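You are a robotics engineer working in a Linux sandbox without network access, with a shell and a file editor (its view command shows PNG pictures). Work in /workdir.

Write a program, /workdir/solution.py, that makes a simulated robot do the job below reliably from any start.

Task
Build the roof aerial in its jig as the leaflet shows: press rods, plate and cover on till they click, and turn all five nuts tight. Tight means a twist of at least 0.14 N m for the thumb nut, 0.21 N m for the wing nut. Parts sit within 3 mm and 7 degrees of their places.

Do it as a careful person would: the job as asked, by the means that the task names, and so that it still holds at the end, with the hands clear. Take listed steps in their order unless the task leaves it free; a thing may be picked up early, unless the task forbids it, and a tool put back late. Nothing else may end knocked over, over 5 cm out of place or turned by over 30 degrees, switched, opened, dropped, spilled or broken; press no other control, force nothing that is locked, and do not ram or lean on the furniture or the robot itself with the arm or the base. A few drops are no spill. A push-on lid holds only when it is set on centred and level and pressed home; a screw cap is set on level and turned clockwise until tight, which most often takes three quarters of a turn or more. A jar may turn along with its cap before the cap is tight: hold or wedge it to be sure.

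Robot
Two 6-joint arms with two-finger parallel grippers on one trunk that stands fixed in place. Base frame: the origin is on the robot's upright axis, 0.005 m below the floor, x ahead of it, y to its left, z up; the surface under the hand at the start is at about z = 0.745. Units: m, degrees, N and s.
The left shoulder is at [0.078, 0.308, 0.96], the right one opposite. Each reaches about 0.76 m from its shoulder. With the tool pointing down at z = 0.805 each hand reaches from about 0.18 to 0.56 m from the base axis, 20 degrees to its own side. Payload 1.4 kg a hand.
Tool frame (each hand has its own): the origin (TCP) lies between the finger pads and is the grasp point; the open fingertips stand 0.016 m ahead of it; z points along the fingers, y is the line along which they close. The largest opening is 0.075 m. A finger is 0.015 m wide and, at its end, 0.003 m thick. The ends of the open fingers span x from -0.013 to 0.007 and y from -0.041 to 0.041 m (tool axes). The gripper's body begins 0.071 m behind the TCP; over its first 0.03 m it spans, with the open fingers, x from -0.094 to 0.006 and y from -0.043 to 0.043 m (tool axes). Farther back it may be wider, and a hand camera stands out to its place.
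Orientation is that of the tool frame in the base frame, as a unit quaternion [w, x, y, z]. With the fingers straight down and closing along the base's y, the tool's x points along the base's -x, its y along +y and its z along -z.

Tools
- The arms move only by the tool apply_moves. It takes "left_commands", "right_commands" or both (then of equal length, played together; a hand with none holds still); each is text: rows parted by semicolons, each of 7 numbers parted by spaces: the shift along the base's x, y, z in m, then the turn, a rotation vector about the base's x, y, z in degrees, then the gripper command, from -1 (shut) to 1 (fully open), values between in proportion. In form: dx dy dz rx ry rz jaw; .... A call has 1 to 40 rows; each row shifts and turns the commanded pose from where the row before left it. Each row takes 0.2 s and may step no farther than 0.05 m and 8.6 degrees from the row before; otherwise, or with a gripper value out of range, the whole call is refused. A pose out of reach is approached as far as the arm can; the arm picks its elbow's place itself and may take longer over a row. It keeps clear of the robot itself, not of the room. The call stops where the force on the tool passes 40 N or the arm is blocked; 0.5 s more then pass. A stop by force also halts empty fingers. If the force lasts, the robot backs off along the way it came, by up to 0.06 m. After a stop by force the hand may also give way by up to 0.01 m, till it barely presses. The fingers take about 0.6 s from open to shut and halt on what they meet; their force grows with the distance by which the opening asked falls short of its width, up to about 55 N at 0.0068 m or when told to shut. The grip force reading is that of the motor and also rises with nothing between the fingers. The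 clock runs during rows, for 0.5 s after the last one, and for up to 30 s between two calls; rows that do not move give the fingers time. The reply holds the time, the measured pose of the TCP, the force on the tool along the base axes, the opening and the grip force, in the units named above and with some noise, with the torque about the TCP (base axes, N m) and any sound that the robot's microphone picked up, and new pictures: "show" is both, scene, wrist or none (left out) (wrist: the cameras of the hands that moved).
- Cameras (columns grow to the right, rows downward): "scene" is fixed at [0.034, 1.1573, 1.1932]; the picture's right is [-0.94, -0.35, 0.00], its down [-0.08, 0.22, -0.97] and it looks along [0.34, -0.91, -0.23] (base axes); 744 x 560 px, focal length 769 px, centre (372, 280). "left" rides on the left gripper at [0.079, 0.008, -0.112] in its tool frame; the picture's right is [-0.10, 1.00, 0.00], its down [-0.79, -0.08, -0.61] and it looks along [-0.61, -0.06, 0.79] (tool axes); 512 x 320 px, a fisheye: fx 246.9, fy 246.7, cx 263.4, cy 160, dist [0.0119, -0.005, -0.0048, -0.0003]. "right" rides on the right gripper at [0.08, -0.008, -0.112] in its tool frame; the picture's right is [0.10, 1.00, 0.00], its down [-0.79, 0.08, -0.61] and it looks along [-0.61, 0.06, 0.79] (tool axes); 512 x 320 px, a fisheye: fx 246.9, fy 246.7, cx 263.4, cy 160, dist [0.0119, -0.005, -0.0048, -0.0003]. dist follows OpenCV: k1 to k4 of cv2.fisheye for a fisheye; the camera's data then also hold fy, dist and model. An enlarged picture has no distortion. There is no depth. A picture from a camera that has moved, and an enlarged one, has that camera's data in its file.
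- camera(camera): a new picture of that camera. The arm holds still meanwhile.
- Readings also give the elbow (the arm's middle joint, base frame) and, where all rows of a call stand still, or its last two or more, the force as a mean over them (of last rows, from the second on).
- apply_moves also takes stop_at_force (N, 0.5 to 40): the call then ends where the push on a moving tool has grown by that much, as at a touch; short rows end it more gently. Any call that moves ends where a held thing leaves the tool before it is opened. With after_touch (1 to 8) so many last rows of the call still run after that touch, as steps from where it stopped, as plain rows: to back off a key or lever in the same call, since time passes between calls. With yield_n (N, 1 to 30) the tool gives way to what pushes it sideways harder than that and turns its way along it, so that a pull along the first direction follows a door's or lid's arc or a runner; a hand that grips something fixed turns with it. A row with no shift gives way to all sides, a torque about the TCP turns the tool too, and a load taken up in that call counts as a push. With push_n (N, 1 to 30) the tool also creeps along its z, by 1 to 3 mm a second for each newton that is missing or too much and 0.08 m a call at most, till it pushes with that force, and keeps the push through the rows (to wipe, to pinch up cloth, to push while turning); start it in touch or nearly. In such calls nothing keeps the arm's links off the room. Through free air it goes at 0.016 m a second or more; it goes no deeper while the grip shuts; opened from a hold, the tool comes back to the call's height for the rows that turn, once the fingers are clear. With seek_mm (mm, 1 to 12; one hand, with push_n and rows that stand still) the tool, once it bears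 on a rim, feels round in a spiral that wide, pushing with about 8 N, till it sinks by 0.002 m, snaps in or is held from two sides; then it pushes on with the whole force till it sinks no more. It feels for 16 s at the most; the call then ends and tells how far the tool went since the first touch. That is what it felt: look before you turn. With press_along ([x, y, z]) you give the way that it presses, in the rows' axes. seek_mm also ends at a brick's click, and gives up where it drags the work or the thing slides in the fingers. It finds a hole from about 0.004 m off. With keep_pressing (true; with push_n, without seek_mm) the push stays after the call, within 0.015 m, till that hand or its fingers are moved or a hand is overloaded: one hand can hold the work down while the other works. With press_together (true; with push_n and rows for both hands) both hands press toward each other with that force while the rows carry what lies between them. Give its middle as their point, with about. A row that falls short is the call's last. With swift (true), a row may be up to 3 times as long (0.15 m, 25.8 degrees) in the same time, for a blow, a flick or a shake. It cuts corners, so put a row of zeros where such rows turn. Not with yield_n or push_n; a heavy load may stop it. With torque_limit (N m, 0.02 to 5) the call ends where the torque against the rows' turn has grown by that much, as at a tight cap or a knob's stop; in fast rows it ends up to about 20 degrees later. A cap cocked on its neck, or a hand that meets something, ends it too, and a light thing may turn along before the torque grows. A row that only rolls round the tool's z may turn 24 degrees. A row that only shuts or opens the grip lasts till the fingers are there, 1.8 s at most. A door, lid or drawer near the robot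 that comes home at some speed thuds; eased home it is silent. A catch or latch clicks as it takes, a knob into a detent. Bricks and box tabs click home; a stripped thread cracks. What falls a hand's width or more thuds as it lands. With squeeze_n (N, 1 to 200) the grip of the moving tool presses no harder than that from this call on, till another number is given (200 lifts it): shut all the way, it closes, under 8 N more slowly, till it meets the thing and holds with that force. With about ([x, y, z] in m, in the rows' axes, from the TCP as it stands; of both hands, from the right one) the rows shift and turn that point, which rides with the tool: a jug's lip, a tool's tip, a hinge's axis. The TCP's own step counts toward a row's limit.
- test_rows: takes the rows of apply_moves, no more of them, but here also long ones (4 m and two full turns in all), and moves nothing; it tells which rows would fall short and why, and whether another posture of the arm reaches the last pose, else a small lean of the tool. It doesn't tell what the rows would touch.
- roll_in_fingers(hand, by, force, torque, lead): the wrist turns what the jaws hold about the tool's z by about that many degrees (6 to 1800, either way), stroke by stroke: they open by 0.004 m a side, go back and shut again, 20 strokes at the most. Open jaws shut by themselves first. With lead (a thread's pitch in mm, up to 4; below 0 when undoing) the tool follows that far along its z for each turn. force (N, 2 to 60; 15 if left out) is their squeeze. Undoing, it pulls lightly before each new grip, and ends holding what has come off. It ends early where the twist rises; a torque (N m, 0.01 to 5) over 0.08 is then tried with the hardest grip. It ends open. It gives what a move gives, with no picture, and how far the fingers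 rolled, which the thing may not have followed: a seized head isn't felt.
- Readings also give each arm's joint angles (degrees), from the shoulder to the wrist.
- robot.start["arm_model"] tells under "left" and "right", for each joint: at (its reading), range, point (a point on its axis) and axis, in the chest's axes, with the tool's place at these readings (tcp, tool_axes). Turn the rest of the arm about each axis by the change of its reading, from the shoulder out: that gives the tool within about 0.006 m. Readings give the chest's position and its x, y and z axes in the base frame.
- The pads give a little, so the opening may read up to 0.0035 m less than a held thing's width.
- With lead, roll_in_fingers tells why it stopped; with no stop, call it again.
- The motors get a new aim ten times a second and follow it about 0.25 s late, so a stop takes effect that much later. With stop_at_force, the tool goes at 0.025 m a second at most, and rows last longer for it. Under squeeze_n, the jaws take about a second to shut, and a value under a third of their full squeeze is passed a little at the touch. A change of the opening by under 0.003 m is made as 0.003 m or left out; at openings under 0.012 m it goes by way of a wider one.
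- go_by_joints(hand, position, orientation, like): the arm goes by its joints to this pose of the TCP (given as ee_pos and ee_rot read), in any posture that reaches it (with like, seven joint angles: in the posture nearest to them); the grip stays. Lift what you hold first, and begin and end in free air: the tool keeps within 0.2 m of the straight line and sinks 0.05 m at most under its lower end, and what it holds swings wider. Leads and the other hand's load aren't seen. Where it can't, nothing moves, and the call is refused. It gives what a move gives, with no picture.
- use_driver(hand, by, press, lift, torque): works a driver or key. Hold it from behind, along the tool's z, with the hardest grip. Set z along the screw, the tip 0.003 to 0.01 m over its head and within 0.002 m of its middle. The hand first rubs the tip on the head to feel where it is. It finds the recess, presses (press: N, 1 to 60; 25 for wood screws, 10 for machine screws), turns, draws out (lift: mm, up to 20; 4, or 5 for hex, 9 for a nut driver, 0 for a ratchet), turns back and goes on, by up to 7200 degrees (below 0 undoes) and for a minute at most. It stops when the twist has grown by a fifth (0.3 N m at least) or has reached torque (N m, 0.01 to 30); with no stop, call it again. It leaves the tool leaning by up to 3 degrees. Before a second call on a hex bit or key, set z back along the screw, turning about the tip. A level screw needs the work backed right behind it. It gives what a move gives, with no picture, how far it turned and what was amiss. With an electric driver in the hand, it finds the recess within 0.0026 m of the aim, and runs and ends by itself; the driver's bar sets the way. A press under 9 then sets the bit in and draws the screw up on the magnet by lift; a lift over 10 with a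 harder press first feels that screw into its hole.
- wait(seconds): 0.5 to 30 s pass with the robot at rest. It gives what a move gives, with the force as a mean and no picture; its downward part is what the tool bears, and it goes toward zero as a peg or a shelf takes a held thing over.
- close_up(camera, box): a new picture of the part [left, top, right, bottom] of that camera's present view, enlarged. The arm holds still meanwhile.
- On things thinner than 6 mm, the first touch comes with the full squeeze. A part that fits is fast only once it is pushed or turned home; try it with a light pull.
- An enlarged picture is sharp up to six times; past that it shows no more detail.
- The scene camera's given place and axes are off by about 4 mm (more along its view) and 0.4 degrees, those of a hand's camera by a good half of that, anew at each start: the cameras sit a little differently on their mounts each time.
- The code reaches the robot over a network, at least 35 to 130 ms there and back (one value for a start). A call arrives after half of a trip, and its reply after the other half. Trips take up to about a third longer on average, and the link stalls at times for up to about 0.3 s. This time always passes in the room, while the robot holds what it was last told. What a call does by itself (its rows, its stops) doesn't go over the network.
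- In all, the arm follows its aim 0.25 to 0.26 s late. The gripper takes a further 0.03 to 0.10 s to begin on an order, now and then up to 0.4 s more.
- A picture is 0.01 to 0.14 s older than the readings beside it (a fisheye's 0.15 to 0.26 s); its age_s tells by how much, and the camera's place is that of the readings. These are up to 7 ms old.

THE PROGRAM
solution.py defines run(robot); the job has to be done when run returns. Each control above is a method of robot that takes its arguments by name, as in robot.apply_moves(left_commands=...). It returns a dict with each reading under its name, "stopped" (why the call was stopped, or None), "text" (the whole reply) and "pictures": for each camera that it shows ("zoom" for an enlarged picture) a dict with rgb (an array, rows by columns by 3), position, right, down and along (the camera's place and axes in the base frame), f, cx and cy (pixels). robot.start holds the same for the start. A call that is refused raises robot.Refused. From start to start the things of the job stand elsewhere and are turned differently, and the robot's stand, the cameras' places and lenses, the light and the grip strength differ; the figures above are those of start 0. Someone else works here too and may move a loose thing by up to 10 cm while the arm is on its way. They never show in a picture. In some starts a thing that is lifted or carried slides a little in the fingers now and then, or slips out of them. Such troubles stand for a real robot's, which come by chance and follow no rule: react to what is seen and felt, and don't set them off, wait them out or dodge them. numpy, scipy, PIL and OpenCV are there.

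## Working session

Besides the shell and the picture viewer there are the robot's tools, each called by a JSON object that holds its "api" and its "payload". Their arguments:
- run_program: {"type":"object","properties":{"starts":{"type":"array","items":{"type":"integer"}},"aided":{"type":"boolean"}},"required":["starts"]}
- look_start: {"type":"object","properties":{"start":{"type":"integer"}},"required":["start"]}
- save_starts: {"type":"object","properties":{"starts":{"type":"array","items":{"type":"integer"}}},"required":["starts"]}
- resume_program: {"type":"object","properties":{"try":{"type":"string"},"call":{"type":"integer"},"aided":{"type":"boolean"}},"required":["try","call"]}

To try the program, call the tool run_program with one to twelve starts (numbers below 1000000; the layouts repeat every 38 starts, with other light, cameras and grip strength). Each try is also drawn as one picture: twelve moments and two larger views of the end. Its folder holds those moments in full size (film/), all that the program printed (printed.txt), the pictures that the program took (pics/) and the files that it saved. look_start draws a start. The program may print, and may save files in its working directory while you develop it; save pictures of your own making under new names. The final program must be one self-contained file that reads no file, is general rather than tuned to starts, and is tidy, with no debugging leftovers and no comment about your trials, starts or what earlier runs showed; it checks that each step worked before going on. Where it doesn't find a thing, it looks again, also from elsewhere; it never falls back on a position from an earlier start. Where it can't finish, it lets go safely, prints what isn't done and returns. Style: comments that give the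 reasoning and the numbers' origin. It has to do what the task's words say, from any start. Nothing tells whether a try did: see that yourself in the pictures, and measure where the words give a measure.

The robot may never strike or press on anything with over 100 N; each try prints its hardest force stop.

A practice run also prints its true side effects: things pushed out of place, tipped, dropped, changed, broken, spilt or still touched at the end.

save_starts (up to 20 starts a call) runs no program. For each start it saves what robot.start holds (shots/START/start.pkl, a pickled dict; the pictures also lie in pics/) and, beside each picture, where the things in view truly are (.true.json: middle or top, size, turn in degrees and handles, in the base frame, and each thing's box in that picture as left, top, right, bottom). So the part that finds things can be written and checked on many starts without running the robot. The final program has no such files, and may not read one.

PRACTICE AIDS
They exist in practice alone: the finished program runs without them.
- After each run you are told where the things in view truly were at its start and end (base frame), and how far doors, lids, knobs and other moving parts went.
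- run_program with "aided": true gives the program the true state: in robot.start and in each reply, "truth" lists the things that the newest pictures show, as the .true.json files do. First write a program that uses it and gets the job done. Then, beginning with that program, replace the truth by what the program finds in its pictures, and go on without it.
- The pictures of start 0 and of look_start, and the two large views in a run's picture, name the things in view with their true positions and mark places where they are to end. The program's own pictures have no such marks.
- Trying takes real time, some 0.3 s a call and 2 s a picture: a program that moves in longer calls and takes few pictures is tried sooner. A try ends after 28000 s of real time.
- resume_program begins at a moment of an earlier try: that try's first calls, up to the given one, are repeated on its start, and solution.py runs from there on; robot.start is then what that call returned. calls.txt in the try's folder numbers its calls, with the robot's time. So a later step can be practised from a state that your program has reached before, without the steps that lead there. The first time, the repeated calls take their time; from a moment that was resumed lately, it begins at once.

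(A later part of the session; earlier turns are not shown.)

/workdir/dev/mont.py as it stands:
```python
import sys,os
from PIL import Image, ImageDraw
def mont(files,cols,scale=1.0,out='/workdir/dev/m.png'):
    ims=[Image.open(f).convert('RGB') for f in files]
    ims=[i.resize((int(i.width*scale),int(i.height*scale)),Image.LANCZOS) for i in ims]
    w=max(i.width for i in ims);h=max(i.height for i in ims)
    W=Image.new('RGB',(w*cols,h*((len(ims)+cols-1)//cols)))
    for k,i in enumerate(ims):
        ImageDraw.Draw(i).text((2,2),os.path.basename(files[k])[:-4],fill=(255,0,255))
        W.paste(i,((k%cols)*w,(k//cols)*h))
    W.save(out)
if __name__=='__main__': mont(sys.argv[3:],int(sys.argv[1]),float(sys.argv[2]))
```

```bash
cd /workdir/dev; python mont.py 3 0.9 ../runs/030_start10/pics/301_zoom.png ../runs/030_start10/pics/310_zoom.png ../runs/030_start10/pics/332_zoom.png; tail -12 ../runs/030_start10/printed.txt; ls ../runs/030_start10/film
```

```text
00_224s.png
01_237s.png
02_250s.png
03_264s.png
04_280s.png
05_295s.png
06_331s.png
07_349s.png
08_368s.png
09_389s.png
10_410s.png
11_413s.png
```

View /workdir/dev/m.png

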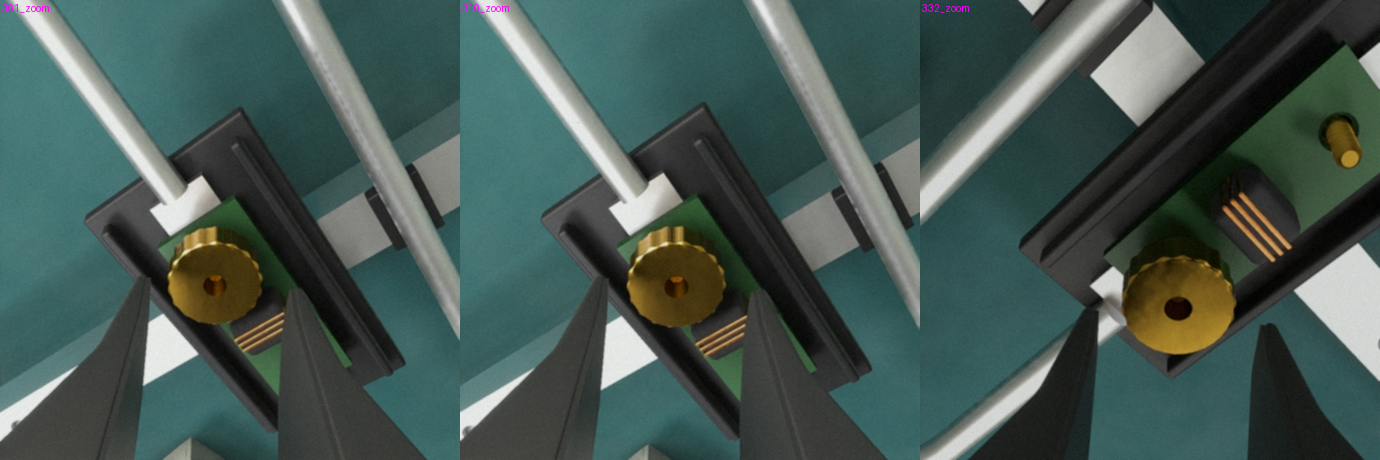

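```bash
cd /workdir/dev; cat src/65_bench.py src/70_plan.py
```

```text
# ----------------------------------------------------------------------------
# The bench: what is where, measuring it, and moving about without touching it
# ----------------------------------------------------------------------------

# The leaflet on its stand behind the jig, the window sill above it, and the wall.
BACKDROP = Shape([Solid([(x, y, z) for x, z in ((192, 0), (316, 265), (400, 0)) for y in (-198, 228)]),
                  box((330, 400), 600, (235, 290)), box((400, 450), 600, (0, 600))], spacing=50)
# The robot's platform and shoulders, in its base frame.
TRUNK = Shape([box((-200, 160), 440, (780, 860))]
              + [tube((60, 300 * s, 860), (60, 300 * s, 1020), 62) for s in SIDES], spacing=50)

# How a loose thing may differ from its last known pose, and a held one from its last hold.
STRAY = [3, 3, 0.2, 0.3, 0.3, 4]
SLIP = [2, 0.7, 2, 2, 5, 2]


class GiveUp(Exception):
    """A step can't be done."""


class Thing:
    def __init__(self, kind, belief):
        self.kind, self.shape = kind, kind.shape
        self.place = Unknown(belief, np.eye(4), about(0, 0))  # in its holder's axes, or the world's
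        self.holder = None
        self.known = self.fitted = False

    def pose(self):
        return self.holder.pose() @ self.place.value if self.holder else self.place.value

    def middle(self):
        return at(self.pose(), self.shape.middle)

    def level_spread(self, spread):
        """A covariance for its pose, from deviations along and about the world's axes."""
        return covariance(spread, inv(self.pose()) @ shift(*self.middle()))


class Bench:
    def __init__(self, robot):
        self.robot = robot
        self.belief = Belief(12 + len(STEPS))
        # The jig in the base frame: somewhere on the table ahead, within the arms' reach.
        self.stand = Unknown(self.belief, shift(430, 0, 750), [90, 110, 12, 0.1, 0.1, 12])
        self.heard = []
        self.arms = [Arm(robot, side, self.belief, self.stand, self.heard) for side in ("left", "right")]
        self.fisheye = Lens(robot.start["pictures"]["left"])
        self.kinds = make_kinds()
        self.jig = Thing(Kind("jig", jig_shape(), None, 1, []), self.belief)
        self.jig.known = self.jig.fitted = True
        self.parts = [Thing(self.kinds[step.kind], self.belief) for step in STEPS]
        self.rests = np.empty((0, 3))  # the blocks on which thin parts lay

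    def standing(self, but=None):
        return [t for t in [self.jig, *self.parts] if t.known and not t.holder and t is not but]

    def cloud(self, but=None):
        return np.concatenate([at(t.pose(), t.shape.cloud) for t in self.standing(but)])

    # --- measuring

    def seen_by(self, arm, thing):
        """The thing's pose in the axes of the arm's camera."""
        camera = arm.mount.estimate() if thing.holder else arm.camera()
        return camera.inverse() @ thing.place.estimate()

    def sight_test(self, arm, but=None, margin=0.3):
        """A function that tells which points, in the camera's axes, nothing hides."""
        camera = arm.pose() @ arm.mount.value
        others = [t for t in self.standing() + [arm.held] if t and t is not but]
        others = [(t.shape, inv(t.pose()) @ camera) for t in others]

        def in_sight(points):
            clear = ~arm.hides(points, 2.2 + margin / 2)
            rays = unit(points)
            for shape, T in others:
                near = norm(np.cross(rays, at(inv(T), shape.middle)), axis=1) < shape.radius + 2 * margin
                near = np.flatnonzero(near & clear)
                if len(near):
                    clear[near] = ~shape.hides(at(T, points[near] - rays[near]), T[:3, 3], margin)
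            return clear

        return in_sight

    def close_up(self, arm, points, margin=8):
        """A picture that takes in these points of the world and a margin (mm) round them."""
        points = at(inv(arm.pose() @ arm.mount.value), points)
        uv = self.fisheye.pixels(points)
        size = np.ptp(uv, axis=0).max() + 2 * margin * self.fisheye.f[0] / norm(points, axis=1).mean()
        # A frame of 86 pixels is enlarged six times, past which it shows no more.
        half = np.clip(size, 86, 230) // 2
        middle = np.clip((uv.min(0) + uv.max(0)) // 2, half, self.fisheye.size - half)
        return arm.snap([*(middle - half), *(middle + half)])

    def measure(self, arm, picture, thing, least=0.4):
        """Fits a thing to a picture and takes the result in; tells whether it was there."""
        def predict():
            return self.seen_by(arm, thing)

        if thing.holder:
            doubt = covariance(SLIP, inv(thing.place.value) @ shift(0, 0, 10))
        else:
            doubt = thing.level_spread(about(0.7, 0.1 if thing is self.jig else 0.7) if thing.fitted else STRAY)
        guess = predict()
        fit = Fit(picture, thing.shape, guess.T, self.belief.spread(guess) + doubt,
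                  self.sight_test(arm, thing)).best()
        if fit.score >= least:
            T, noise = fit.reading()
            if thing is self.jig:
                # So slim a thing doesn't show how it is rolled about its length.
                noise = noise + covariance([0, 0, 0, 0, 5, 0], shift(0, 0, BOOM_TOP))
            surprise = self.belief.surprise(guess, T, noise)  #dev
            for share in (0.01, 0.1, 1):
                if self.belief.surprise(guess, T, noise) > 4.5:
                    if thing is self.jig:
                        arm.slack.loosen(covariance(about(5, 1)) * share)
                    else:
                        thing.place.loosen(doubt * share)
            self.belief.update(predict, T, noise)
        DEV.fit(self, arm, thing, fit, guess, locals().get("surprise"))  #dev
        return fit.score >= least

    def look(self, arm, thing, margin=8):
        picture = self.close_up(arm, at(thing.pose(), thing.shape.corners), margin)
        return self.measure(arm, picture, thing)

    # --- keeping clear

    def reach_cost(self, arm, T):
        """For tool poses: near 0 in the middle of the joints' ranges, infinite at their ends."""
        q = arm.rough_angles(T)
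        # The elbow keeps well bent: near straight, a millimetre moves it by degrees.
        room = np.minimum(q - LOWEST, HIGHEST - q) - [5, 5, 17, 2.5, 2.5, 2.5]
        return np.where(room.min(-1) > 0, 0.4 * np.exp(-abs(room) / 8).sum(-1), np.inf)

    def clearance(self, T, gap, cloud, floor=0.0):
        """How far the hand at pose T keeps from the points and the floor.

        Its pose is known to a degree or two, so less counts the farther from the fingertips.
        """
        tip = Z * FINGERTIP
        hand = hand_points(gap)
        room = (at(T, hand)[:, 2] - floor - 0.03 * (FINGERTIP - hand[:, 2])).min()
        points = at(inv(T), cloud)
        points = points[(abs(points - [0, 0, -90]) < [130, 80, 130]).all(1)]
        for shape, p in ((FINGER, np.c_[points[:, 0], abs(points[:, 1]) - gap / 2, points[:, 2]]),
                         (PALM, points[points[:, 2] < -35])):
            if len(p):
                room = min(room, (shape.distance(p) - 0.03 * abs(p - tip)[:, 2]).min())
        return room

    def elbow_room(self, arm, T, q):
        """How far the arm keeps from the backdrop and its hand from the robot itself."""
        hand = at(T, hand_points(arm.gap))
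        poses = [arm.stand() @ link for link in links(q)]
        motor = at(poses[3], [[-45, 0, 74]])
        upper = at(inv(poses[1]), hand)
        upper[:, 2] -= upper[:, 2].clip(0, 264)
        return min(BACKDROP.distance(hand).min() - 4, BACKDROP.distance(motor).min() - 55, motor[0, 2] - 50,
                   TRUNK.distance(at(self.stand.value, hand)).min() - 16, norm(upper, axis=1).min() - 55)

    def way_is_clear(self, arm, stops, cloud):
        """Whether the arm can swing through these joint angles; it may start and end close to things."""
        ends = [at(arm.pose(q), PALM.corners[::4]) for q in (stops[0], stops[-1])]
        for a, b in zip(stops, stops[1:]):
            count = int(abs(b - a) @ [8, 8, 5, 4, 3, 2] / 25) + 2
            for t in np.arange(1, count + 1) / count:
                q = a + (b - a) * t
                T = arm.pose(q)
                gone = min(norm(at(T, PALM.corners[::4]) - end, axis=1).mean() for end in ends)
                need = min(22, 0.35 * gone - 3)
                if (self.clearance(T, arm.opening if not arm.held else arm.gap, cloud) < need
                        or self.elbow_room(arm, T, q) < need / 2 - 6):
                    return False
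                if arm.held:
                    P, shape = T @ arm.held.place.value, arm.held.shape
                    near = cloud[norm(cloud - at(P, shape.middle), axis=1) < shape.radius + need]
                    if min(at(P, shape.corners)[:, 2].min(),
                           shape.distance(at(inv(P), near)).min(initial=99)) < need:
                        return False
        return True

    def travel(self, arm, T):
        """Takes the tool to a pose over everything that stands between."""
        for other in self.arms:
            if other is not arm:
                self.park(other)
        self.swing(arm, arm.angles(T).clip(LOWEST, HIGHEST))

    def park(self, arm):
        if abs(arm.goal - arm.aside).max() > 5:
            self.swing(arm, arm.aside)

    def swing(self, arm, end):
        def raised(q, height):
            T = arm.pose(q)
            inward = (arm.stand() - T)[:3, 3] * [1, 1, 0]
            lift = Z + unit(inward) * np.clip((norm(inward) - 330) / 500, -0.3, 0.5)
            return arm.angles(shift(*lift * max(height - T[2, 3], 0)) @ T).clip(LOWEST + [3, 3, 17, 3, 3, 3],
                                                                                HIGHEST - 3)

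        cloud = self.cloud()[::2]
        for _ in range(3):
            arm.regain()
            start = arm.goal
            ways = [[end]]
            for height in (100, 130, 160, 200, 250, 300):
                a, b = raised(start, height), raised(end, height)
                ways += [[raised((start + end) / 2, height), end], [a, b, end],
                         [a, raised((a + b) / 2, height + 20), b, end]]
            way = next((w for w in ways if self.way_is_clear(arm, [start, *w], cloud)), None)
            DEV.say("swing", arm.side, way and [w is way for w in ways].index(True))  #dev
            if way is None:
                raise GiveUp("no clear way for the arm")
            if arm.swing(*[q for q, last in zip(way, [start, *way]) if abs(q - last).max() > 0.01]):
                return
        raise GiveUp("the arm is stopped on its way")


@functools.lru_cache(64)
def hand_points(gap):
    finger = FINGER.corners + Y * gap / 2
    return np.concatenate([finger, finger * [1, -1, 1], PALM.corners])


# ----------------------------------------------------------------------------
# Choosing arms and grips. A part that lies on its side or too far off is first
# set down on the mat, once or twice, till one grip suits both it and its seat.
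# ----------------------------------------------------------------------------

STANDOFF = 38  # mm short of a grip, from where the camera sees the part past the fingers
Move = namedtuple("Move", "arm grip target final")


class Planner:
    def __init__(self, bench, thing, seats=()):
        self.bench, self.thing, self.seats = bench, thing, list(seats)
        self.cloud = bench.cloud(but=thing)
        self.grips = list(thing.kind.grips)
        if thing.holder:
            T = inv(thing.place.value)
            self.grips.append(Grip(T, thing.holder.gap + 1, 0, angle(T[:3, 2], -Z) < 40))

    def opening(self, arm, P, grip):
        """How wide to open round the part at pose P, and a cost for how tight it is there."""
        bench, T = self.bench, P @ grip.T
        corners = at(P, self.thing.shape.corners)
        # Past the mat's edge a part lies lower, and so may the fingers.
        floor = min(0, at(P, self.thing.shape.middle)[2] - 8) if corners[:, 2].min() < -2 else 0
        cloud = self.cloud[norm(self.cloud - T[:3, 3], axis=1) < 230]
        back = T @ shift(0, 0, -STANDOFF)
        if all(bench.elbow_room(arm, W, arm.rough_angles(W)) > 0 for W in (T, back)):
            shut = bench.clearance(T, grip.width, cloud, floor)
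            if shut > 0 and bench.clearance(back, grip.width + 14, cloud, floor) > 3:
                for side, cost in ((7, 0), (4.5, 0.15), (3, 0.5)):
                    room = min(shut, bench.clearance(T, grip.width + 2 * side, cloud, floor))
                    if room > (0 if side == 3 else min(shut - 0.3, 1.5)):
                        return grip.width + 2 * side, cost + 0.5 * np.exp(-room / 1.5)
        return grip.width + 6, np.inf

    def costs(self, poses, allowed=True):
        """By pose of the part, arm and grip: how awkward it is for the arm alone."""
        grips = np.array([g.T for g in self.grips])
        own = np.array([g.cost for g in self.grips])
        table = np.full((len(poses), 2, len(grips)), np.inf, np.float32)
        hands = np.array([at(g.T, hand_points(round(g.width) + 5)) for g in self.grips])
        above = {}
        for row, P in zip(table, poses):
            key = tuple(P[2].round(3))
            if key not in above:
                floor = min(0, at(P, self.thing.shape.corners)[:, 2].min())
                above[key] = np.flatnonzero(((hands @ P[2, :3]).min(1) + P[2, 3] > floor) & allowed)
            T = P @ grips[above[key]]
            lean = np.arccos(-T[:, 2, 2].clip(-1, 1)) / RAD
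            for cells, arm in zip(row, self.bench.arms):
                cells[above[key]] = (0.5 + own[above[key]] / 2 + (lean / 55) ** 2 + lean / 200
                                     + np.maximum(self.bench.reach_cost(arm, T),
                                                  self.bench.reach_cost(arm, shift(0, 0, STANDOFF) @ T)))
        return table.reshape(len(poses), -1)

    def spots(self):
        """Poses in which the part may be let go on the mat, and for each the one it then takes."""
        bench, kind = self.bench, self.thing.kind
        taken = KDTree(np.r_[self.cloud, bench.rests][:, :2])

        def free(points):
            return np.minimum(taken.query(points[:, :2])[0], (MAT - abs(points[:, :2])).min(1) + 10)

        grid = np.array([(x, y, 0.0) for x in range(-150, 151, 10) for y in range(-430, 431, 10)])
        spots = []
        for arm in bench.arms:
            reach = norm((grid - arm.stand()[:3, 3])[:, :2], axis=1)
            merit = free(grid).clip(None, 70) - 0.15 * (abs(reach - 370) - 50).clip(0)
            for _ in range(5):
                spots.append(grid[merit.argmax()])
                merit[norm(grid - spots[-1], axis=1) < 70] = -np.inf
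        poses, becomes = [], []
        for spot, yaw in itertools.product(np.unique(spots, axis=0), range(0, 360, 30)):
            for k, rest in enumerate(kind.rests):
                ground = shift(*spot) @ turn(Z * yaw) @ shift(*-at(rest, kind.shape.middle) * [1, 1, 0])
                if free(at(ground @ rest, kind.shape.cloud[::5])).min() > 16:
                    for lying in [rest] + kind.leanings * (k == 0):
                        becomes.append(len(poses) if lying is rest else becomes[-1])
                        poses.append(ground @ lying)
        return poses, becomes

    def route(self, spots=(), becomes=()):
        """The cost and the first move of the cheapest way to a seat.

        Nearness to other things is slow to check, so that is done only along the way
        that looks cheapest, till one stands up to it.
        """
        thing, count = self.thing, len(self.grips)
        poses = [thing.pose(), *self.seats, *spots]
        first = 1 + len(self.seats)
        table = np.vstack([self.costs(poses[:1]), self.costs(self.seats, np.array([g.fits for g in self.grips]))]
                          + ([self.costs(spots)] if spots else []))
        becomes = np.r_[np.arange(first), np.array(becomes, int) + first]
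        table[becomes != np.arange(len(poses))] += 0.25
        checked = np.zeros(table.shape, bool)
        if thing.holder:
            table[0], checked[0] = np.inf, True
            table[0, (self.bench.arms.index(thing.holder) + 1) * count - 1] = 0
        useful = np.flatnonzero(np.isfinite(table[1:]).any(0))
        if not len(useful):
            return np.inf, None
        table, checked = table[:, useful], checked[:, useful]

        def hold(column):
            side, index = divmod(useful[column], count)
            return self.bench.arms[side], self.grips[index]

        for _ in range(2000):
            # togo[k]: the cost from each pose to a seat in at most k moves.
            togo, held = [np.where((np.arange(len(poses)) < first) & (np.arange(len(poses)) > 0), 0, np.inf)], []
            for _ in range(4 if spots else 1):
                open_rows = np.isfinite(togo[-1][becomes])
                held.append((table[open_rows] + togo[-1][becomes][open_rows, None].astype(np.float32)).min(0))
                togo.append(np.minimum(togo[-1], (table + held[-1]).min(1)))
                cost, togo[-1][0] = togo[-1][0], np.inf
            if not np.isfinite(cost):
                break
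            row, cells = 0, []
            for after, carrying in zip(togo[-2::-1], held[::-1]):
                columns = np.argsort(table[row] + carrying)[:4]
                cells += [(row, c) for c in columns[::-1]]
                row = (table[:, columns[0]] + after[becomes]).argmin()
                cells.append((row, columns[0]))
                if row < first:
                    break
                row = becomes[row]
            if all(checked[cell] for cell in cells):
                row, column = cells[min(4, len(useful))]
                return cost, Move(*hold(column), poses[row], row < first)
            for row, column in cells:
                if not checked[row, column] and np.isfinite(table[row, column]):
                    arm, grip = hold(column)
                    table[row, column] += self.opening(arm, poses[row], grip)[1]
                checked[row, column] = True
        return np.inf, None

    def next_move(self):
        cost, move = self.route()
        # Two moves cost about 3 at the least.
        if cost > 3.5:
            cost, move = self.route(*self.spots())
        DEV.plan(self, cost, move)  #dev
        return cost, move
```

```bash
cd /workdir/dev; cat src/75_survey.py src/80_handle.py src/40_belief.py
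```

```text
# ----------------------------------------------------------------------------
# Finding the jig and the parts
# ----------------------------------------------------------------------------

# Places on the mat to look at, in rounds: the later ones see round the boom's other side.
LOOKOUTS = [[(x * s, y) for y, s in ((130, 1), (390, -1), (-110, 1), (-370, -1)) for x in (-115, 0, 115)],
            [(x, y) for y in (450, 260, 60, -60, -240, -420) for x in (-150, -50, 50, 170)]]
# True fits find two thirds or more of their edges; a wrong shape finds little over half.
CONVINCING = 0.62


class Surveyor(Bench):
    def wide_view(self, arm):
        """A whole picture. It also gives the mat's colour, against which all others are judged."""
        picture = arm.snap()
        chroma = picture.chroma[::3, ::3].reshape(-1, 2)
        for _ in range(4):
            near = chroma[norm(chroma - arm.mat, axis=1) < 0.2]
            if len(near) > 200:
                arm.mat = np.median(near, 0)
        return picture

    def find_fingers(self, arm):
        """Measures how the camera sits on the hand, from the open fingers against the mat."""
        def predict():
            return arm.mount.estimate().inverse()

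        for s in SIDES:
            shape = Shape([Solid((piece.points + Y * WIDEST / 2) * [1, s, 1]) for piece in FINGER.solids[:2]])
            picture = self.close_up(arm, [at(arm.pose(), [0, s * WIDEST / 2, 0])])
            fit = Fit(picture, shape, predict().T, self.belief.spread(predict()),
                      lambda points: points[:, 2] > 0).best()
            DEV.show(fit, "fingers")  #dev
            if fit.score > 0.4:
                T, noise = fit.reading()
                self.belief.update(predict, T, noise + covariance(about(0.1, 2), shift(0, s * WIDEST / 2, 10)))
            DEV.say("fingers", arm.side, fit.score, as_six(inv(arm.given_mount) @ arm.mount.value))  #dev

    def rough_jig(self, arm, picture):
        """The jig's pose that best explains which pixels show mat, and the share that it explains."""
        pixels = np.mgrid[0:picture.size[0]:5, 0:picture.size[1]:5].reshape(2, -1).T
        rays = picture.rays(pixels)
        free = picture.shows(rays) & ~arm.hides(rays * 400, 5)
        rays, (u, v) = rays[free], pixels[free].T
        teal = norm(picture.chroma[v, u] - arm.mat, axis=1) < OFF_MAT
        guess = self.seen_by(arm, self.jig)
        root = np.linalg.cholesky(self.belief.spread(guess))

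        def agreement(draw):
            camera = inv(guess.T @ nudge(root @ draw))
            ways = rays @ camera[:3, :3].T
            (x, y, _), (bx, by, _) = ((camera[:3, 3] + ways * (z - camera[2, 3]) / ways[:, 2:].clip(None, -0.01)).T
                                      for z in (0, BOOM_TOP - 5))
            # The mat's outline, less the leaflet and the boom.
            mat = (abs(x - 86) < 264) & (abs(y - 5) < 477) & ((x < 196) | (abs(y - 12) > 216))
            return np.mean(teal == (mat & ((abs(bx) > 11) | (abs(by - 5) > 298))))

        # Draws poses at random, then again and again round the best tenth of them.
        random = np.random.default_rng(0)
        draws = random.normal(size=(3000, 6))
        for _ in range(20):
            best = np.array(sorted(draws, key=lambda d: 0.0005 * d @ d - agreement(d))[:50])
            draws = random.multivariate_normal(best.mean(0), 1.4 * np.cov(best.T), 500)
        return guess.T @ nudge(root @ best.mean(0)), agreement(best[0]) * (teal.mean() > 0.2)

    def sight_jig(self, arm, near, reach=150):
        """Measures the stretch of the jig nearest to a point."""
        y = np.clip(near[1], reach - 300, 300 - reach)
        picture = self.close_up(arm, [(0, y - reach, BOOM_TOP), (0, y + reach, BOOM_TOP)])
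        return self.measure(arm, picture, self.jig)

    def find_jig(self):
        for arm in self.arms:
            arm.swing(arm.aside)
        for arm in self.arms:
            # Postures with the hand high over the table's middle, then its sides.
            for heading in (-30, -5, -50):
                arm.swing(np.array([heading * arm.sign, 14, 78, 84, 0, -heading * arm.sign]))
                picture = self.wide_view(arm)
                T, share = self.rough_jig(arm, picture)
                fit = Fit(picture, self.jig.shape, T, covariance([7, 11, 8, 2, 3, 1]),
                          self.sight_test(arm, self.jig)).best()
                DEV.show(fit, "roughjig")  #dev
                DEV.say("rough jig", arm.side, share, fit.score, as_six(inv(T) @ fit.T))  #dev
                if share > 0.8 and fit.score > 0.45:
                    self.belief.update(lambda: self.seen_by(arm, self.jig), fit.T,
                                       covariance([2, 2, 3, 1, 6, 0.5], shift(0, 0, BOOM_TOP)))
                    if self.sight_jig(arm, Y * 150 * arm.sign):
                        break
            else:
                raise GiveUp("the jig isn't to be seen")
            self.find_fingers(arm)
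            arm.swing(arm.aside)

    def aim_camera(self, point, distance, arms=None):
        """Takes the handier arm's camera to see a point from above; returns that arm, if any."""
        options = []
        for arm, lean, side, twist in itertools.product(arms or self.arms, range(-10, 41, 5), (0, -15, 15), (0, 0.5, 1)):
            # The middle of what the fingers leave in view lies 17 degrees off the tool's axis.
            T = (shift(*point) @ turn(Z * twist * bearing(point - arm.stand()[:3, 3])) @ turn(X * side)
                 @ turn(Y * (180 - lean)) @ shift(*-arm.given_mount[:3, 3] - at(turn(Y * -17), Z * distance)))
            cost = self.reach_cost(arm, T) + (abs(lean + 5) + abs(side) + 10 * twist) / 100
            options.append((cost - 0.3 * (point[1] * arm.sign > 0), arm, T))
        cloud = self.cloud()
        for cost, arm, T in sorted(options, key=lambda option: option[0]):
            if (np.isfinite(cost) and self.elbow_room(arm, T, arm.rough_angles(T)) > 15
                    and self.clearance(T, WIDEST, cloud) > 25):
                arm.opening = WIDEST
                self.travel(arm, T)
                return arm

    def blobs(self, arm, picture, near):
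        """Points on whatever stands out from the mat and is no known thing, each with its blob's radius."""
        pitch = 2.5
        ground = np.mgrid[-195:260:pitch, -480:540:pitch, 8:9][..., 0].transpose(1, 2, 0)
        seen = at(inv(arm.pose() @ arm.mount.value), ground)
        clear = picture.shows(seen) & (norm((ground - near)[..., :2], axis=2) < 270)
        clear[clear] = self.sight_test(arm, margin=4)(seen[clear]) & (BACKDROP.distance(ground[clear]) > 14)
        tint = sample(picture.chroma, picture.pixels(seen)) - arm.mat

        def thick(mask, cells):
            return cv2.morphologyEx(np.uint8(mask), cv2.MORPH_OPEN, np.ones((cells, cells), np.uint8)) > 0

        def pieces(mask):
            count, labels, stats, _ = cv2.connectedComponentsWithStats(np.uint8(mask & clear))
            for k in sorted(range(1, count), key=lambda k: -stats[k, 4]):
                if stats[k, 4] * pitch ** 2 > 45:
                    (x, y), radius = cv2.minEnclosingCircle(np.float32(ground[labels == k][:, :2]))
                    yield np.array([x, y, 8]), radius, labels == k

        # A rod's clip also shows by its colour where the rod has rolled off the mat.
        for colour in (RED, YELLOW, BLUE):
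            for middle, _, _ in pieces(thick(has_colour(tint, colour), 3)):
                yield middle, 0
        other = (ground[..., 0] > -MAT[0]) & (abs(ground[..., 1]) < MAT[1]) & (norm(tint, axis=2) > OFF_MAT)
        DEV.masks(sample(picture.rgb, picture.pixels(seen)), [(0, has_colour(tint, c)) for c in (RED, YELLOW, BLUE)] + [(0, other)], clear)  #dev
        for middle, radius, mask in pieces(other):
            for core, _, _ in pieces(thick(mask, 7)):
                yield core, radius
            yield middle, radius

    def recognise(self, arm, picture, kind, middle, scatter, but=None, anyhow=False):
        """The best fit, if any, of a kind of part near a point, however it is turned and whichever way up.

        Unless anyhow, it lies flat on the mat or, if it is a thin one, on blocks.
        """
        camera = arm.pose() @ arm.mount.value
        in_sight = self.sight_test(arm, but)
        height, *doubt = (3, 8, 12, 12) if anyhow else (6, 5, 1.5, 1.5) if kind.propped else (0, 0.3, 1, 1)
        step = np.clip(6 / kind.shape.radius / RAD, 4, 15)
        blind = self.belief.spread(arm.camera().inverse())
        starts = []
        for rest, order in kind.postures:
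            centre = at(rest, kind.shape.middle)
            sight = middle - camera[:3, 3]
            place = camera[:3, 3] + sight * (min(centre[2], 20) + height - camera[2, 3]) / sight[2]
            for yaw in np.arange(0, 360 / order, step):
                P = shift(*place[:2], height) @ turn(Z * yaw) @ shift(*-centre[:2]) @ rest
                spread = covariance([scatter, scatter, *doubt, step], inv(rest) @ shift(*centre))
                fit = Fit(picture, kind.shape, inv(camera) @ P, spread + covariance(blind, inv(P)), in_sight)
                fit.kind, fit.place, fit.doubt = kind, P, spread
                starts += fit.shifted(rough=True)
        fits = [fit.refine() for fit in sorted(starts, key=lambda fit: -fit.score)[:3 * len(kind.postures) + 1]]
        for fit in fits:
            fit.score *= min(1, fit.share / 0.6) * self.colour_match(arm, fit)
        return sorted(fits, key=lambda fit: -fit.score)[:1]

    def colour_match(self, arm, fit):
        """1 if no mat shows through the fitted shape and its main body has no other kind's colour."""
        def tints(points):
            points = at(fit.T, points)
            points = np.r_[points[:1], points[fit.picture.shows(points) & fit.in_sight(points)]]
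            return sample(fit.picture.chroma, fit.picture.pixels(points[None]))[0] - arm.mat

        solid = np.mean(norm(tints(fit.shape.cloud), axis=1) > OFF_MAT * 0.7)
        body = tints(fit.shape.solids[0].surface(2))
        shares = {colour: has_colour(body, colour).mean() for colour in (RED, YELLOW, BLUE)}
        # Glare whitens brass and plastic alike, so only a wrong colour counts against a fit.
        wrong = max(share for colour, share in shares.items() if colour != fit.kind.colour)
        fit.note = int(solid * 100), int(wrong * 100)  #dev
        return min(1, solid / 0.55) * min(1, 1.2 - 0.5 * wrong)

    def adopt(self, arm, thing, fit):
        thing.known, thing.holder = True, None
        thing.place.reset(fit.place, fit.doubt)
        self.belief.update(lambda: self.seen_by(arm, thing), *fit.reading())

    def missing(self):
        return {t.kind: t for t in self.parts if not t.known}

    def inspect(self, arm, near, anyhow=False):
        """Tries the missing parts on each blob round a point."""
        wide, tried = self.wide_view(arm), []
        while self.missing():
            for middle, radius in self.blobs(arm, wide, near):
                if norm((middle - near)[:2]) > 190 or any(
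                        norm(middle - before) < 8 and (size or not radius) for before, size in tried):
                    continue
                tried.append((middle, radius))
                kinds = [k for k in self.kinds.values() if (k.shape.radius < 2.2 * radius + 12 if radius else k.is_rod)]
                if not set(kinds) & set(self.missing()):
                    continue
                picture = self.close_up(arm, [middle], min(max(k.shape.radius for k in kinds), 1.3 * radius or 80) + 12)
                loose = anyhow or middle[1] > MAT[1]
                # Of the shapes that fit, the one that explains the most edge is taken. Kinds that
                # aren't missing join in, so that one of them isn't mistaken for another.
                fits = []
                for kind in sorted(kinds, key=lambda k: k not in self.missing()):
                    if kind in self.missing() or any(f.score > CONVINCING for f in fits):
                        fits += self.recognise(arm, picture, kind, middle, 4 + kind.shape.radius / 8, anyhow=loose)
                fit = max(fits, key=lambda f: (f.score - 0.55) * f.length, default=None)
                DEV.blob(middle, radius, None, fits, fit)  #dev
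                if fit and fit.score > CONVINCING and fit.kind in self.missing():
                    self.adopt(arm, self.missing()[fit.kind], fit)
                    break
            else:
                return

    def search(self, near=None):
        """Looks for the missing parts: first round a point, then all over the mat."""
        rounds = [[np.array([x, y, 0.0]) for x, y in points] for points in LOOKOUTS]
        if near is not None:
            rounds = [[near * [1, 1, 0]]] * 2 + [sorted(points, key=lambda p: norm(p - near)) for points in rounds]
        for k, points in enumerate(rounds):
            for point in points:
                arm = self.missing() and self.aim_camera(point, 280 if k % 2 else 320)
                if arm:
                    self.sight_jig(arm, point)
                    self.inspect(arm, point, anyhow=k % 2)
        return not self.missing()


# ----------------------------------------------------------------------------
# Taking parts up and letting them go
# ----------------------------------------------------------------------------

class Mishap(Exception):
    """A part isn't where it was thought to be; the step starts over."""


class Handler(Surveyor):
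    def lose(self, thing, why):
        if thing.holder:
            self.let_go(thing)
        thing.known = False
        raise Mishap(why)

    def find_again(self, arm, thing):
        """Measures a loose part from close by, without trusting how it was turned."""
        middle = thing.middle()
        picture = self.close_up(arm, at(thing.pose(), thing.shape.corners))
        if self.measure(arm, picture, thing, CONVINCING):
            return
        for anyhow in (False, True):
            for fit in self.recognise(arm, picture, thing.kind, middle, 10, thing, anyhow):
                DEV.blob(middle, 0, None, [fit], fit)  #dev
                if fit.score > CONVINCING - 0.07:
                    return self.adopt(arm, thing, fit)
        self.lose(thing, "it has moved")

    def check_hold(self, thing):
        """Measures how a part sits in the fingers."""
        arm = thing.holder
        if arm.gap > 2:
            if self.look(arm, thing):
                return
            thing.place.loosen(9 * covariance(SLIP, inv(thing.place.value)))
            if self.look(arm, thing, 20):
                return
        self.lose(thing, "it has slipped from the fingers")

    def pick(self, thing, move):
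        arm, grip = move.arm, move.grip
        planner = Planner(self, thing)
        back = shift(0, 0, -STANDOFF)
        P = thing.pose()
        for _ in range(3):
            arm.opening, cost = planner.opening(arm, P, grip)
            before = P @ grip.T
            self.travel(arm, before @ back)
            self.find_again(arm, thing)
            P = min(thing.kind.alike(thing.pose()), key=lambda T: norm(rotvec(inv(P) @ T)))
            change = as_six(inv(before) @ P @ grip.T)
            if norm(change[3:]) > 20 or norm(change[:3]) > 25:
                raise Mishap("it lies otherwise than it seemed")
            if norm(change[:2]) < 6:
                break
        T = P @ grip.T
        arm.glide(T @ shift(0, 0, -14))
        arm.settle(T @ shift(0, 0, -14), (arm.opening - grip.width) / 2 - 1.5, 3)
        arm.glide(T, pace=7)
        arm.settle(T, 1.3, 1.0, tries=3)
        arm.jaws(0, squeeze_n=200)
        DEV.say("   gap", arm.gap, grip.width, arm.reply[arm.side + "_grasp_force"])  #dev
        if not -4.5 < arm.gap - grip.width < 3:
            arm.jaws(grip.width + 10)
            arm.glide(T @ back)
            thing.place.loosen(thing.level_spread(STRAY))
            raise Mishap("the fingers missed it")
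        # Closing, the fingers draw the part to their middle and square it up.
        hold = inv(arm.pose()) @ P
        hold[1, 3] = inv(grip.T)[1, 3]
        thing.holder, arm.held = arm, thing
        thing.place.reset(hold, covariance([1, 0.5, 1, 1.5, 2, 1.5], inv(hold) @ shift(0, 0, 10)))
        self.lift(arm, planner.cloud)
        self.check_hold(thing)

    def lift(self, arm, cloud):
        """Draws the hand and what it holds away, by the way that leaves them the most room."""
        T = arm.pose(arm.goal)
        cloud = cloud[norm(cloud - T[:3, 3], axis=1) < 230]

        def room(offset):
            moved = shift(*offset) @ T
            room = self.clearance(moved, arm.gap if arm.held else arm.opening, cloud, -99)
            if arm.held:
                points = at(inv(moved @ arm.held.place.value), cloud)
                points = points[norm(points - arm.held.shape.middle, axis=1) < arm.held.shape.radius + 6]
                room = min(room, arm.held.shape.distance(points).min(initial=99))
            return min(room, 5)

        ways = [(first, first + away * STANDOFF)
                for first in [3 * Z, -3 * T[:3, 2]] + [3 * Z + 8 * level(a) for a in range(0, 360, 45)] * bool(arm.held)
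                for away in (Z, unit(Z - T[:3, 2]), -T[:3, 2])]
        best = -np.inf
        for first, last in ways:
            merit = -sum(np.exp(-room(first + (last - first) * t) / 2) for t in np.linspace(0, 1, 7))
            if merit > best + 0.3:
                best, way = merit, (first, last)
            if best > -1:
                break
        DEV.say("   lift", way, best)  #dev
        arm.glide(*(shift(*offset) @ T for offset in way))

    def let_go(self, thing, side=5):
        arm = thing.holder
        thing.place.reset(arm.tool() @ thing.place.estimate(), about(0.5, 1))
        thing.holder = arm.held = None
        arm.jaws(arm.gap + 1.5 + 2 * side)

    def set_down(self, thing, target):
        """Puts the held part on the mat; if it leans a little, it rocks upright."""
        arm, kind = thing.holder, thing.kind

        def tool(height):
            return shift(0, 0, height) @ target @ inv(thing.place.value)

        self.travel(arm, tool(25))
        self.check_hold(thing)
        arm.glide(tool(6))
        arm.glide(tool(0))
        arm.settle(tool(0), 4, 0.8, tries=2)
        self.let_go(thing)
        up = min((rest[2, :3] for rest in kind.rests), key=lambda up: angle(up, target[2, :3]))
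        rocked = turn(unit(np.cross(up, target[2, :3])) * angle(up, target[2, :3]))
        thing.place.reset(kind.grounded(target @ rocked), about(0, 0))
        thing.place.loosen(thing.level_spread(STRAY))
        arm.glide(arm.pose(arm.goal) @ shift(0, 0, -12), shift(0, 0, 12) @ arm.pose(arm.goal) @ shift(0, 0, -STANDOFF))
        self.find_again(arm, thing)


# ----------------------------------------------------------------------------
# One Kalman filter holds all that is known only roughly: where the jig and the
# parts are, and by how much each arm and its camera differ from their readings.
# ----------------------------------------------------------------------------

class Estimate:
    """A pose T, and how it is nudged when the filter's unknowns change (J)."""

    __array_ufunc__ = None

    def __init__(self, T, J):
        self.T, self.J = T, J

    def __matmul__(self, other):
        if isinstance(other, Estimate):
            return Estimate(self.T @ other.T, carry(inv(other.T)) @ self.J + other.J)
        return Estimate(self.T @ other, carry(inv(other)) @ self.J)

    def __rmatmul__(self, other):
        return Estimate(other @ self.T, self.J)

    def inverse(self):
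        return Estimate(inv(self.T), -carry(self.T) @ self.J)


class Unknown:
    """A pose or six numbers, with their rows in the filter."""

    def __init__(self, belief, value, spread):
        self.belief = belief
        self.rows = slice(6 * len(belief.unknowns), 6 * len(belief.unknowns) + 6)
        self.J = np.eye(len(belief.P))[self.rows]
        belief.unknowns.append(self)
        self.reset(value, spread)

    def estimate(self):
        return Estimate(self.value, self.J)

    def reset(self, value, spread):
        """Starts afresh from a value, or from an Estimate with all its ties."""
        P = self.belief.P
        self.value, J = (value.T, value.J) if isinstance(value, Estimate) else (value, 0 * self.J)
        P[self.rows] = J @ P
        P[:, self.rows] = P @ J.T
        self.loosen(spread)

    def loosen(self, spread):
        self.belief.P[self.rows, self.rows] += covariance(spread)

    def fade(self, keep, spread):
        """Lets a small pose forget its past, at a steady overall spread."""
        self.reset(Estimate(nudge(keep * as_six(self.value)), keep * self.J),
                   covariance(spread) * (1 - keep ** 2))


def covariance(spread, axes=None):
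    """From six standard deviations, given in the axes of a pose if need be."""
    C = np.diag(np.square(spread, dtype=float)) if np.ndim(spread) == 1 else spread
    return C if axes is None else carry(axes) @ C @ carry(axes).T


def about(mm, degrees):
    return np.repeat([mm, degrees], 3)


class Belief:
    def __init__(self, size):
        self.P = np.zeros((6 * size, 6 * size))
        self.unknowns = []

    def spread(self, estimate):
        return estimate.J @ self.P @ estimate.J.T

    def surprise(self, estimate, measured, noise):
        """By how many standard deviations a measured pose differs."""
        miss = as_six(inv(estimate.T) @ measured)
        return np.sqrt(miss @ np.linalg.solve(self.spread(estimate) + noise, miss))

    def update(self, predict, measured, noise):
        """Takes in a measured pose; in rounds, as the first errors are some degrees."""
        total = np.zeros(len(self.P))
        for _ in range(3):
            estimate = predict()
            gain = self.P @ estimate.J.T @ np.linalg.inv(self.spread(estimate) + noise)
            step = gain @ (as_six(inv(estimate.T) @ measured) + estimate.J @ total) - total
            total += step
            for u in self.unknowns:
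                u.value = u.value @ nudge(step[u.rows]) if u.value.ndim == 2 else u.value + step[u.rows]
        self.P -= gain @ (estimate.J @ self.P)
        self.P[:] = (self.P + self.P.T) / 2
```

```bash
cd /workdir/dev; cat tplan.py off.py r4.py build.py ed.py v.sh; cat src/10_geom.py | sed -n 1,88p; ls ../runs; ls ../runs/*/state_* | wc -l
```

```text
from off import *
t=time.time(); print({k.name:(len(k.grips),sum(g.fits for g in k.grips),len(k.shape.cloud)) for k in make_kinds().values()},time.time()-t)
for s in map(int,sys.argv[1:]):
    b=offline(s); print('START',s,b.stand.value[:3,3]); rng=np.random.default_rng(s)
    for t,p in zip([t for t in b.parts if t.kind.name=='wing nut'],[(47,-100),(-48,-58),(-150,-243)]):
        t.known=True; t.place.value=shift(*p,0)@turn(Z*rng.uniform(0,360))@t.kind.rests[1]
    for st in STEPS:
        c=[t for t in b.parts if t.kind.name==st.kind and t.known and not t.fitted]
        if not c: continue
        t=min(c,key=lambda t:-t.pose()[2,2])
        for k in range(5):
            m=Planner(b,t,t.kind.alike(shift(0,0,st.entry if st.finish=='screw' else 0 if st.finish else 3)@st.seat)).next_move()
            if not m or m.final: break
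            R=m.target.copy(); tilt=angle(R[:3,2],Z)
            t.place.value=t.kind.grounded(turn_about(R[:3,3],unit(np.cross(R[:3,2],Z))*tilt)@R) if tilt<30 else R
        t.place.value=st.seat; t.fitted=True
import os
os.environ['OPENBLAS_NUM_THREADS']='1'
import build,glob,json
open('/tmp/dev_%d.py'%os.getpid(),'w').write(build.source())
exec(compile(build.source(),'/tmp/dev_%d.py'%os.getpid(),'exec'))
from types import SimpleNamespace as NS
_k=[]
_mk=make_kinds
def make_kinds():
    if not _k: _k.append(_mk())
    return _k[0]
def offline(s,cls=None):
    st=pickle.load(open(f'/workdir/shots/{s}/start.pkl','rb'))
    tr=list({(t['name'],tuple(t['centre'])):t for f in glob.glob(f'/workdir/shots/{s}/pics/*.true.json') for t in json.load(open(f))['things']}.values())
    b=(cls or Bench)(NS(start=st)); J=truth_jig(tr); b.stand.value=J
    for k,T in truth_poses(b.kinds,tr,J):
        t=next(t for t in b.parts if t.kind is k and not t.known); t.known=True; t.place.value=k.grounded(T) if abs(at(T,k.shape.corners)[:,2].min())<1.5 else T
    return b
def loaded(f):
    f=glob.glob('/workdir/runs/'+f)[0]; b=Job(NS(start=pickle.load(open('/workdir/shots/0/start.pkl','rb')))); DEV.load(b,f); return b
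def test(b):
    b.find_jig(); b.search(); DEV.check(b); DEV.save(b,'s')
    for st in (STEPS[15:18] if bearing(b.stand.value[:3,0])>5 else STEPS[7:11]):
        for k in range(3):
            try: b.do_step(st); break
            except Mishap as e: DEV.say('MISHAP',e); b.search()
def run(robot):
    DEV.out=open('out.txt','w')
    import traceback
    try: test(Job(Spy(robot)))
    except Exception: DEV.say(traceback.format_exc())
import glob,sys,re
def source(dev=True):
    s=''.join(open(f).read() for f in sorted(glob.glob('/workdir/dev/src/*.py')))
    if dev: return s+open('/workdir/dev/devtools.py').read()
    return ''.join(l for l in s.splitlines(True) if not l.rstrip().endswith('#dev')).rstrip()+'\n'
if __name__=='__main__':
    s=source(False) if sys.argv[1]=='final' else source()+open('/workdir/dev/'+sys.argv[1]).read()
    compile(s,'s','exec'); open('/workdir/solution.py','w').write(s); print(len(s.splitlines()),'lines')
def sub(f,a,b,n=1):
    import glob
    f=(glob.glob('/workdir/dev/src/'+f+'*') or ['/workdir/dev/'+f])[0]
    s=open(f).read(); assert s.count(a)==n,(f,a,s.count(a)); open(f,'w').write(s.replace(a,b))
def between(f,a,b,new):
    import glob
    f=(glob.glob('/workdir/dev/src/'+f+'*') or ['/workdir/dev/'+f])[0]
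    s=open(f).read(); assert s.count(a)==1,(f,a,s.count(a)); i=s.index(a); j=s.index(b,i+1) if b else len(s); open(f,'w').write(s[:i]+new+s[j:])
#!/bin/bash
# v.sh RUN [extra exclude]: condensed log
grep -v "blob\|  fit \|swing\|\] part \|fingers \(left\|right\)\|rough jig\|   lift${2:+\\|$2}" /workdir/runs/$1/out.txt | sed 's/ M \[[^]]*\]//; s/  */ /g' | cut -c1-200
import copy
import functools
import itertools
import re
from collections import namedtuple

import cv2
import numpy as np
from scipy.spatial import ConvexHull, KDTree
from scipy.spatial.transform import Rotation

# ----------------------------------------------------------------------------
# Poses: 4 x 4 matrices. Lengths are in mm and angles in degrees throughout;
# only the calls to the robot are in metres.
# ----------------------------------------------------------------------------

X, Y, Z = np.eye(3)
RAD = np.pi / 180
norm = np.linalg.norm


def unit(v):
    return v / (norm(v, axis=-1, keepdims=True) + 1e-12)


def shift(x=0.0, y=0.0, z=0.0):
    T = np.eye(4)
    T[:3, 3] = x, y, z
    return T


def turn(rotvec):
    T = np.eye(4)
    T[:3, :3] = cv2.Rodrigues(np.asarray(rotvec, float) * RAD)[0]
    return T


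def turn_about(point, rotvec):
    return shift(*point) @ turn(rotvec) @ shift(*-np.asarray(point))


def rotvec(T):
    return Rotation.from_matrix(T[:3, :3]).as_rotvec() / RAD


def inv(T):
    out = np.eye(4)
    out[:3, :3] = T[:3, :3].T
    out[:3, 3] = -T[:3, :3].T @ T[:3, 3]
    return out


def nudge(six):
    """The pose for a small shift (first three numbers) and turn (last three)."""
    T = turn(six[3:])
    T[:3, 3] = six[:3]
    return T


def as_six(T):
    return np.r_[T[:3, 3], rotvec(T)]


def carry(T):
    """The 6 x 6 matrix A with T @ nudge(v) = nudge(A @ v) @ T for small v."""
    R = T[:3, :3]
    x, y, z = T[:3, 3] * RAD
    A = np.zeros((6, 6))
    A[:3, :3] = A[3:, 3:] = R
    A[:3, 3:] = np.array([[0, -z, y], [z, 0, -x], [-y, x, 0]]) @ R
    return A


def at(T, points):
    return np.asarray(points) @ T[:3, :3].T + T[:3, 3]


def angle(a, b):
    return np.arccos(np.clip(unit(a) @ unit(b), -1, 1)) / RAD


def bearing(v):
    return np.arctan2(v[1], v[0]) / RAD


def wrap(a, period=360):
    return (a + period / 2) % period - period / 2

002_start0
003_start0
004_start10
004_start5
005_start4
005_start5
006_start16
007_start5
008_start5
009_start1
009_start5
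013_start14
013_start2
014_start14
014_start45
015_start2
015_start45
016_start3
016_start45
017_start45
018_start45
019_start45
020_start10
020_start45
021_start10
022_start10
023_start10
024_start10
025_start45
026_start10
027_start10
028_start10
029_start10
030_start10
49
```

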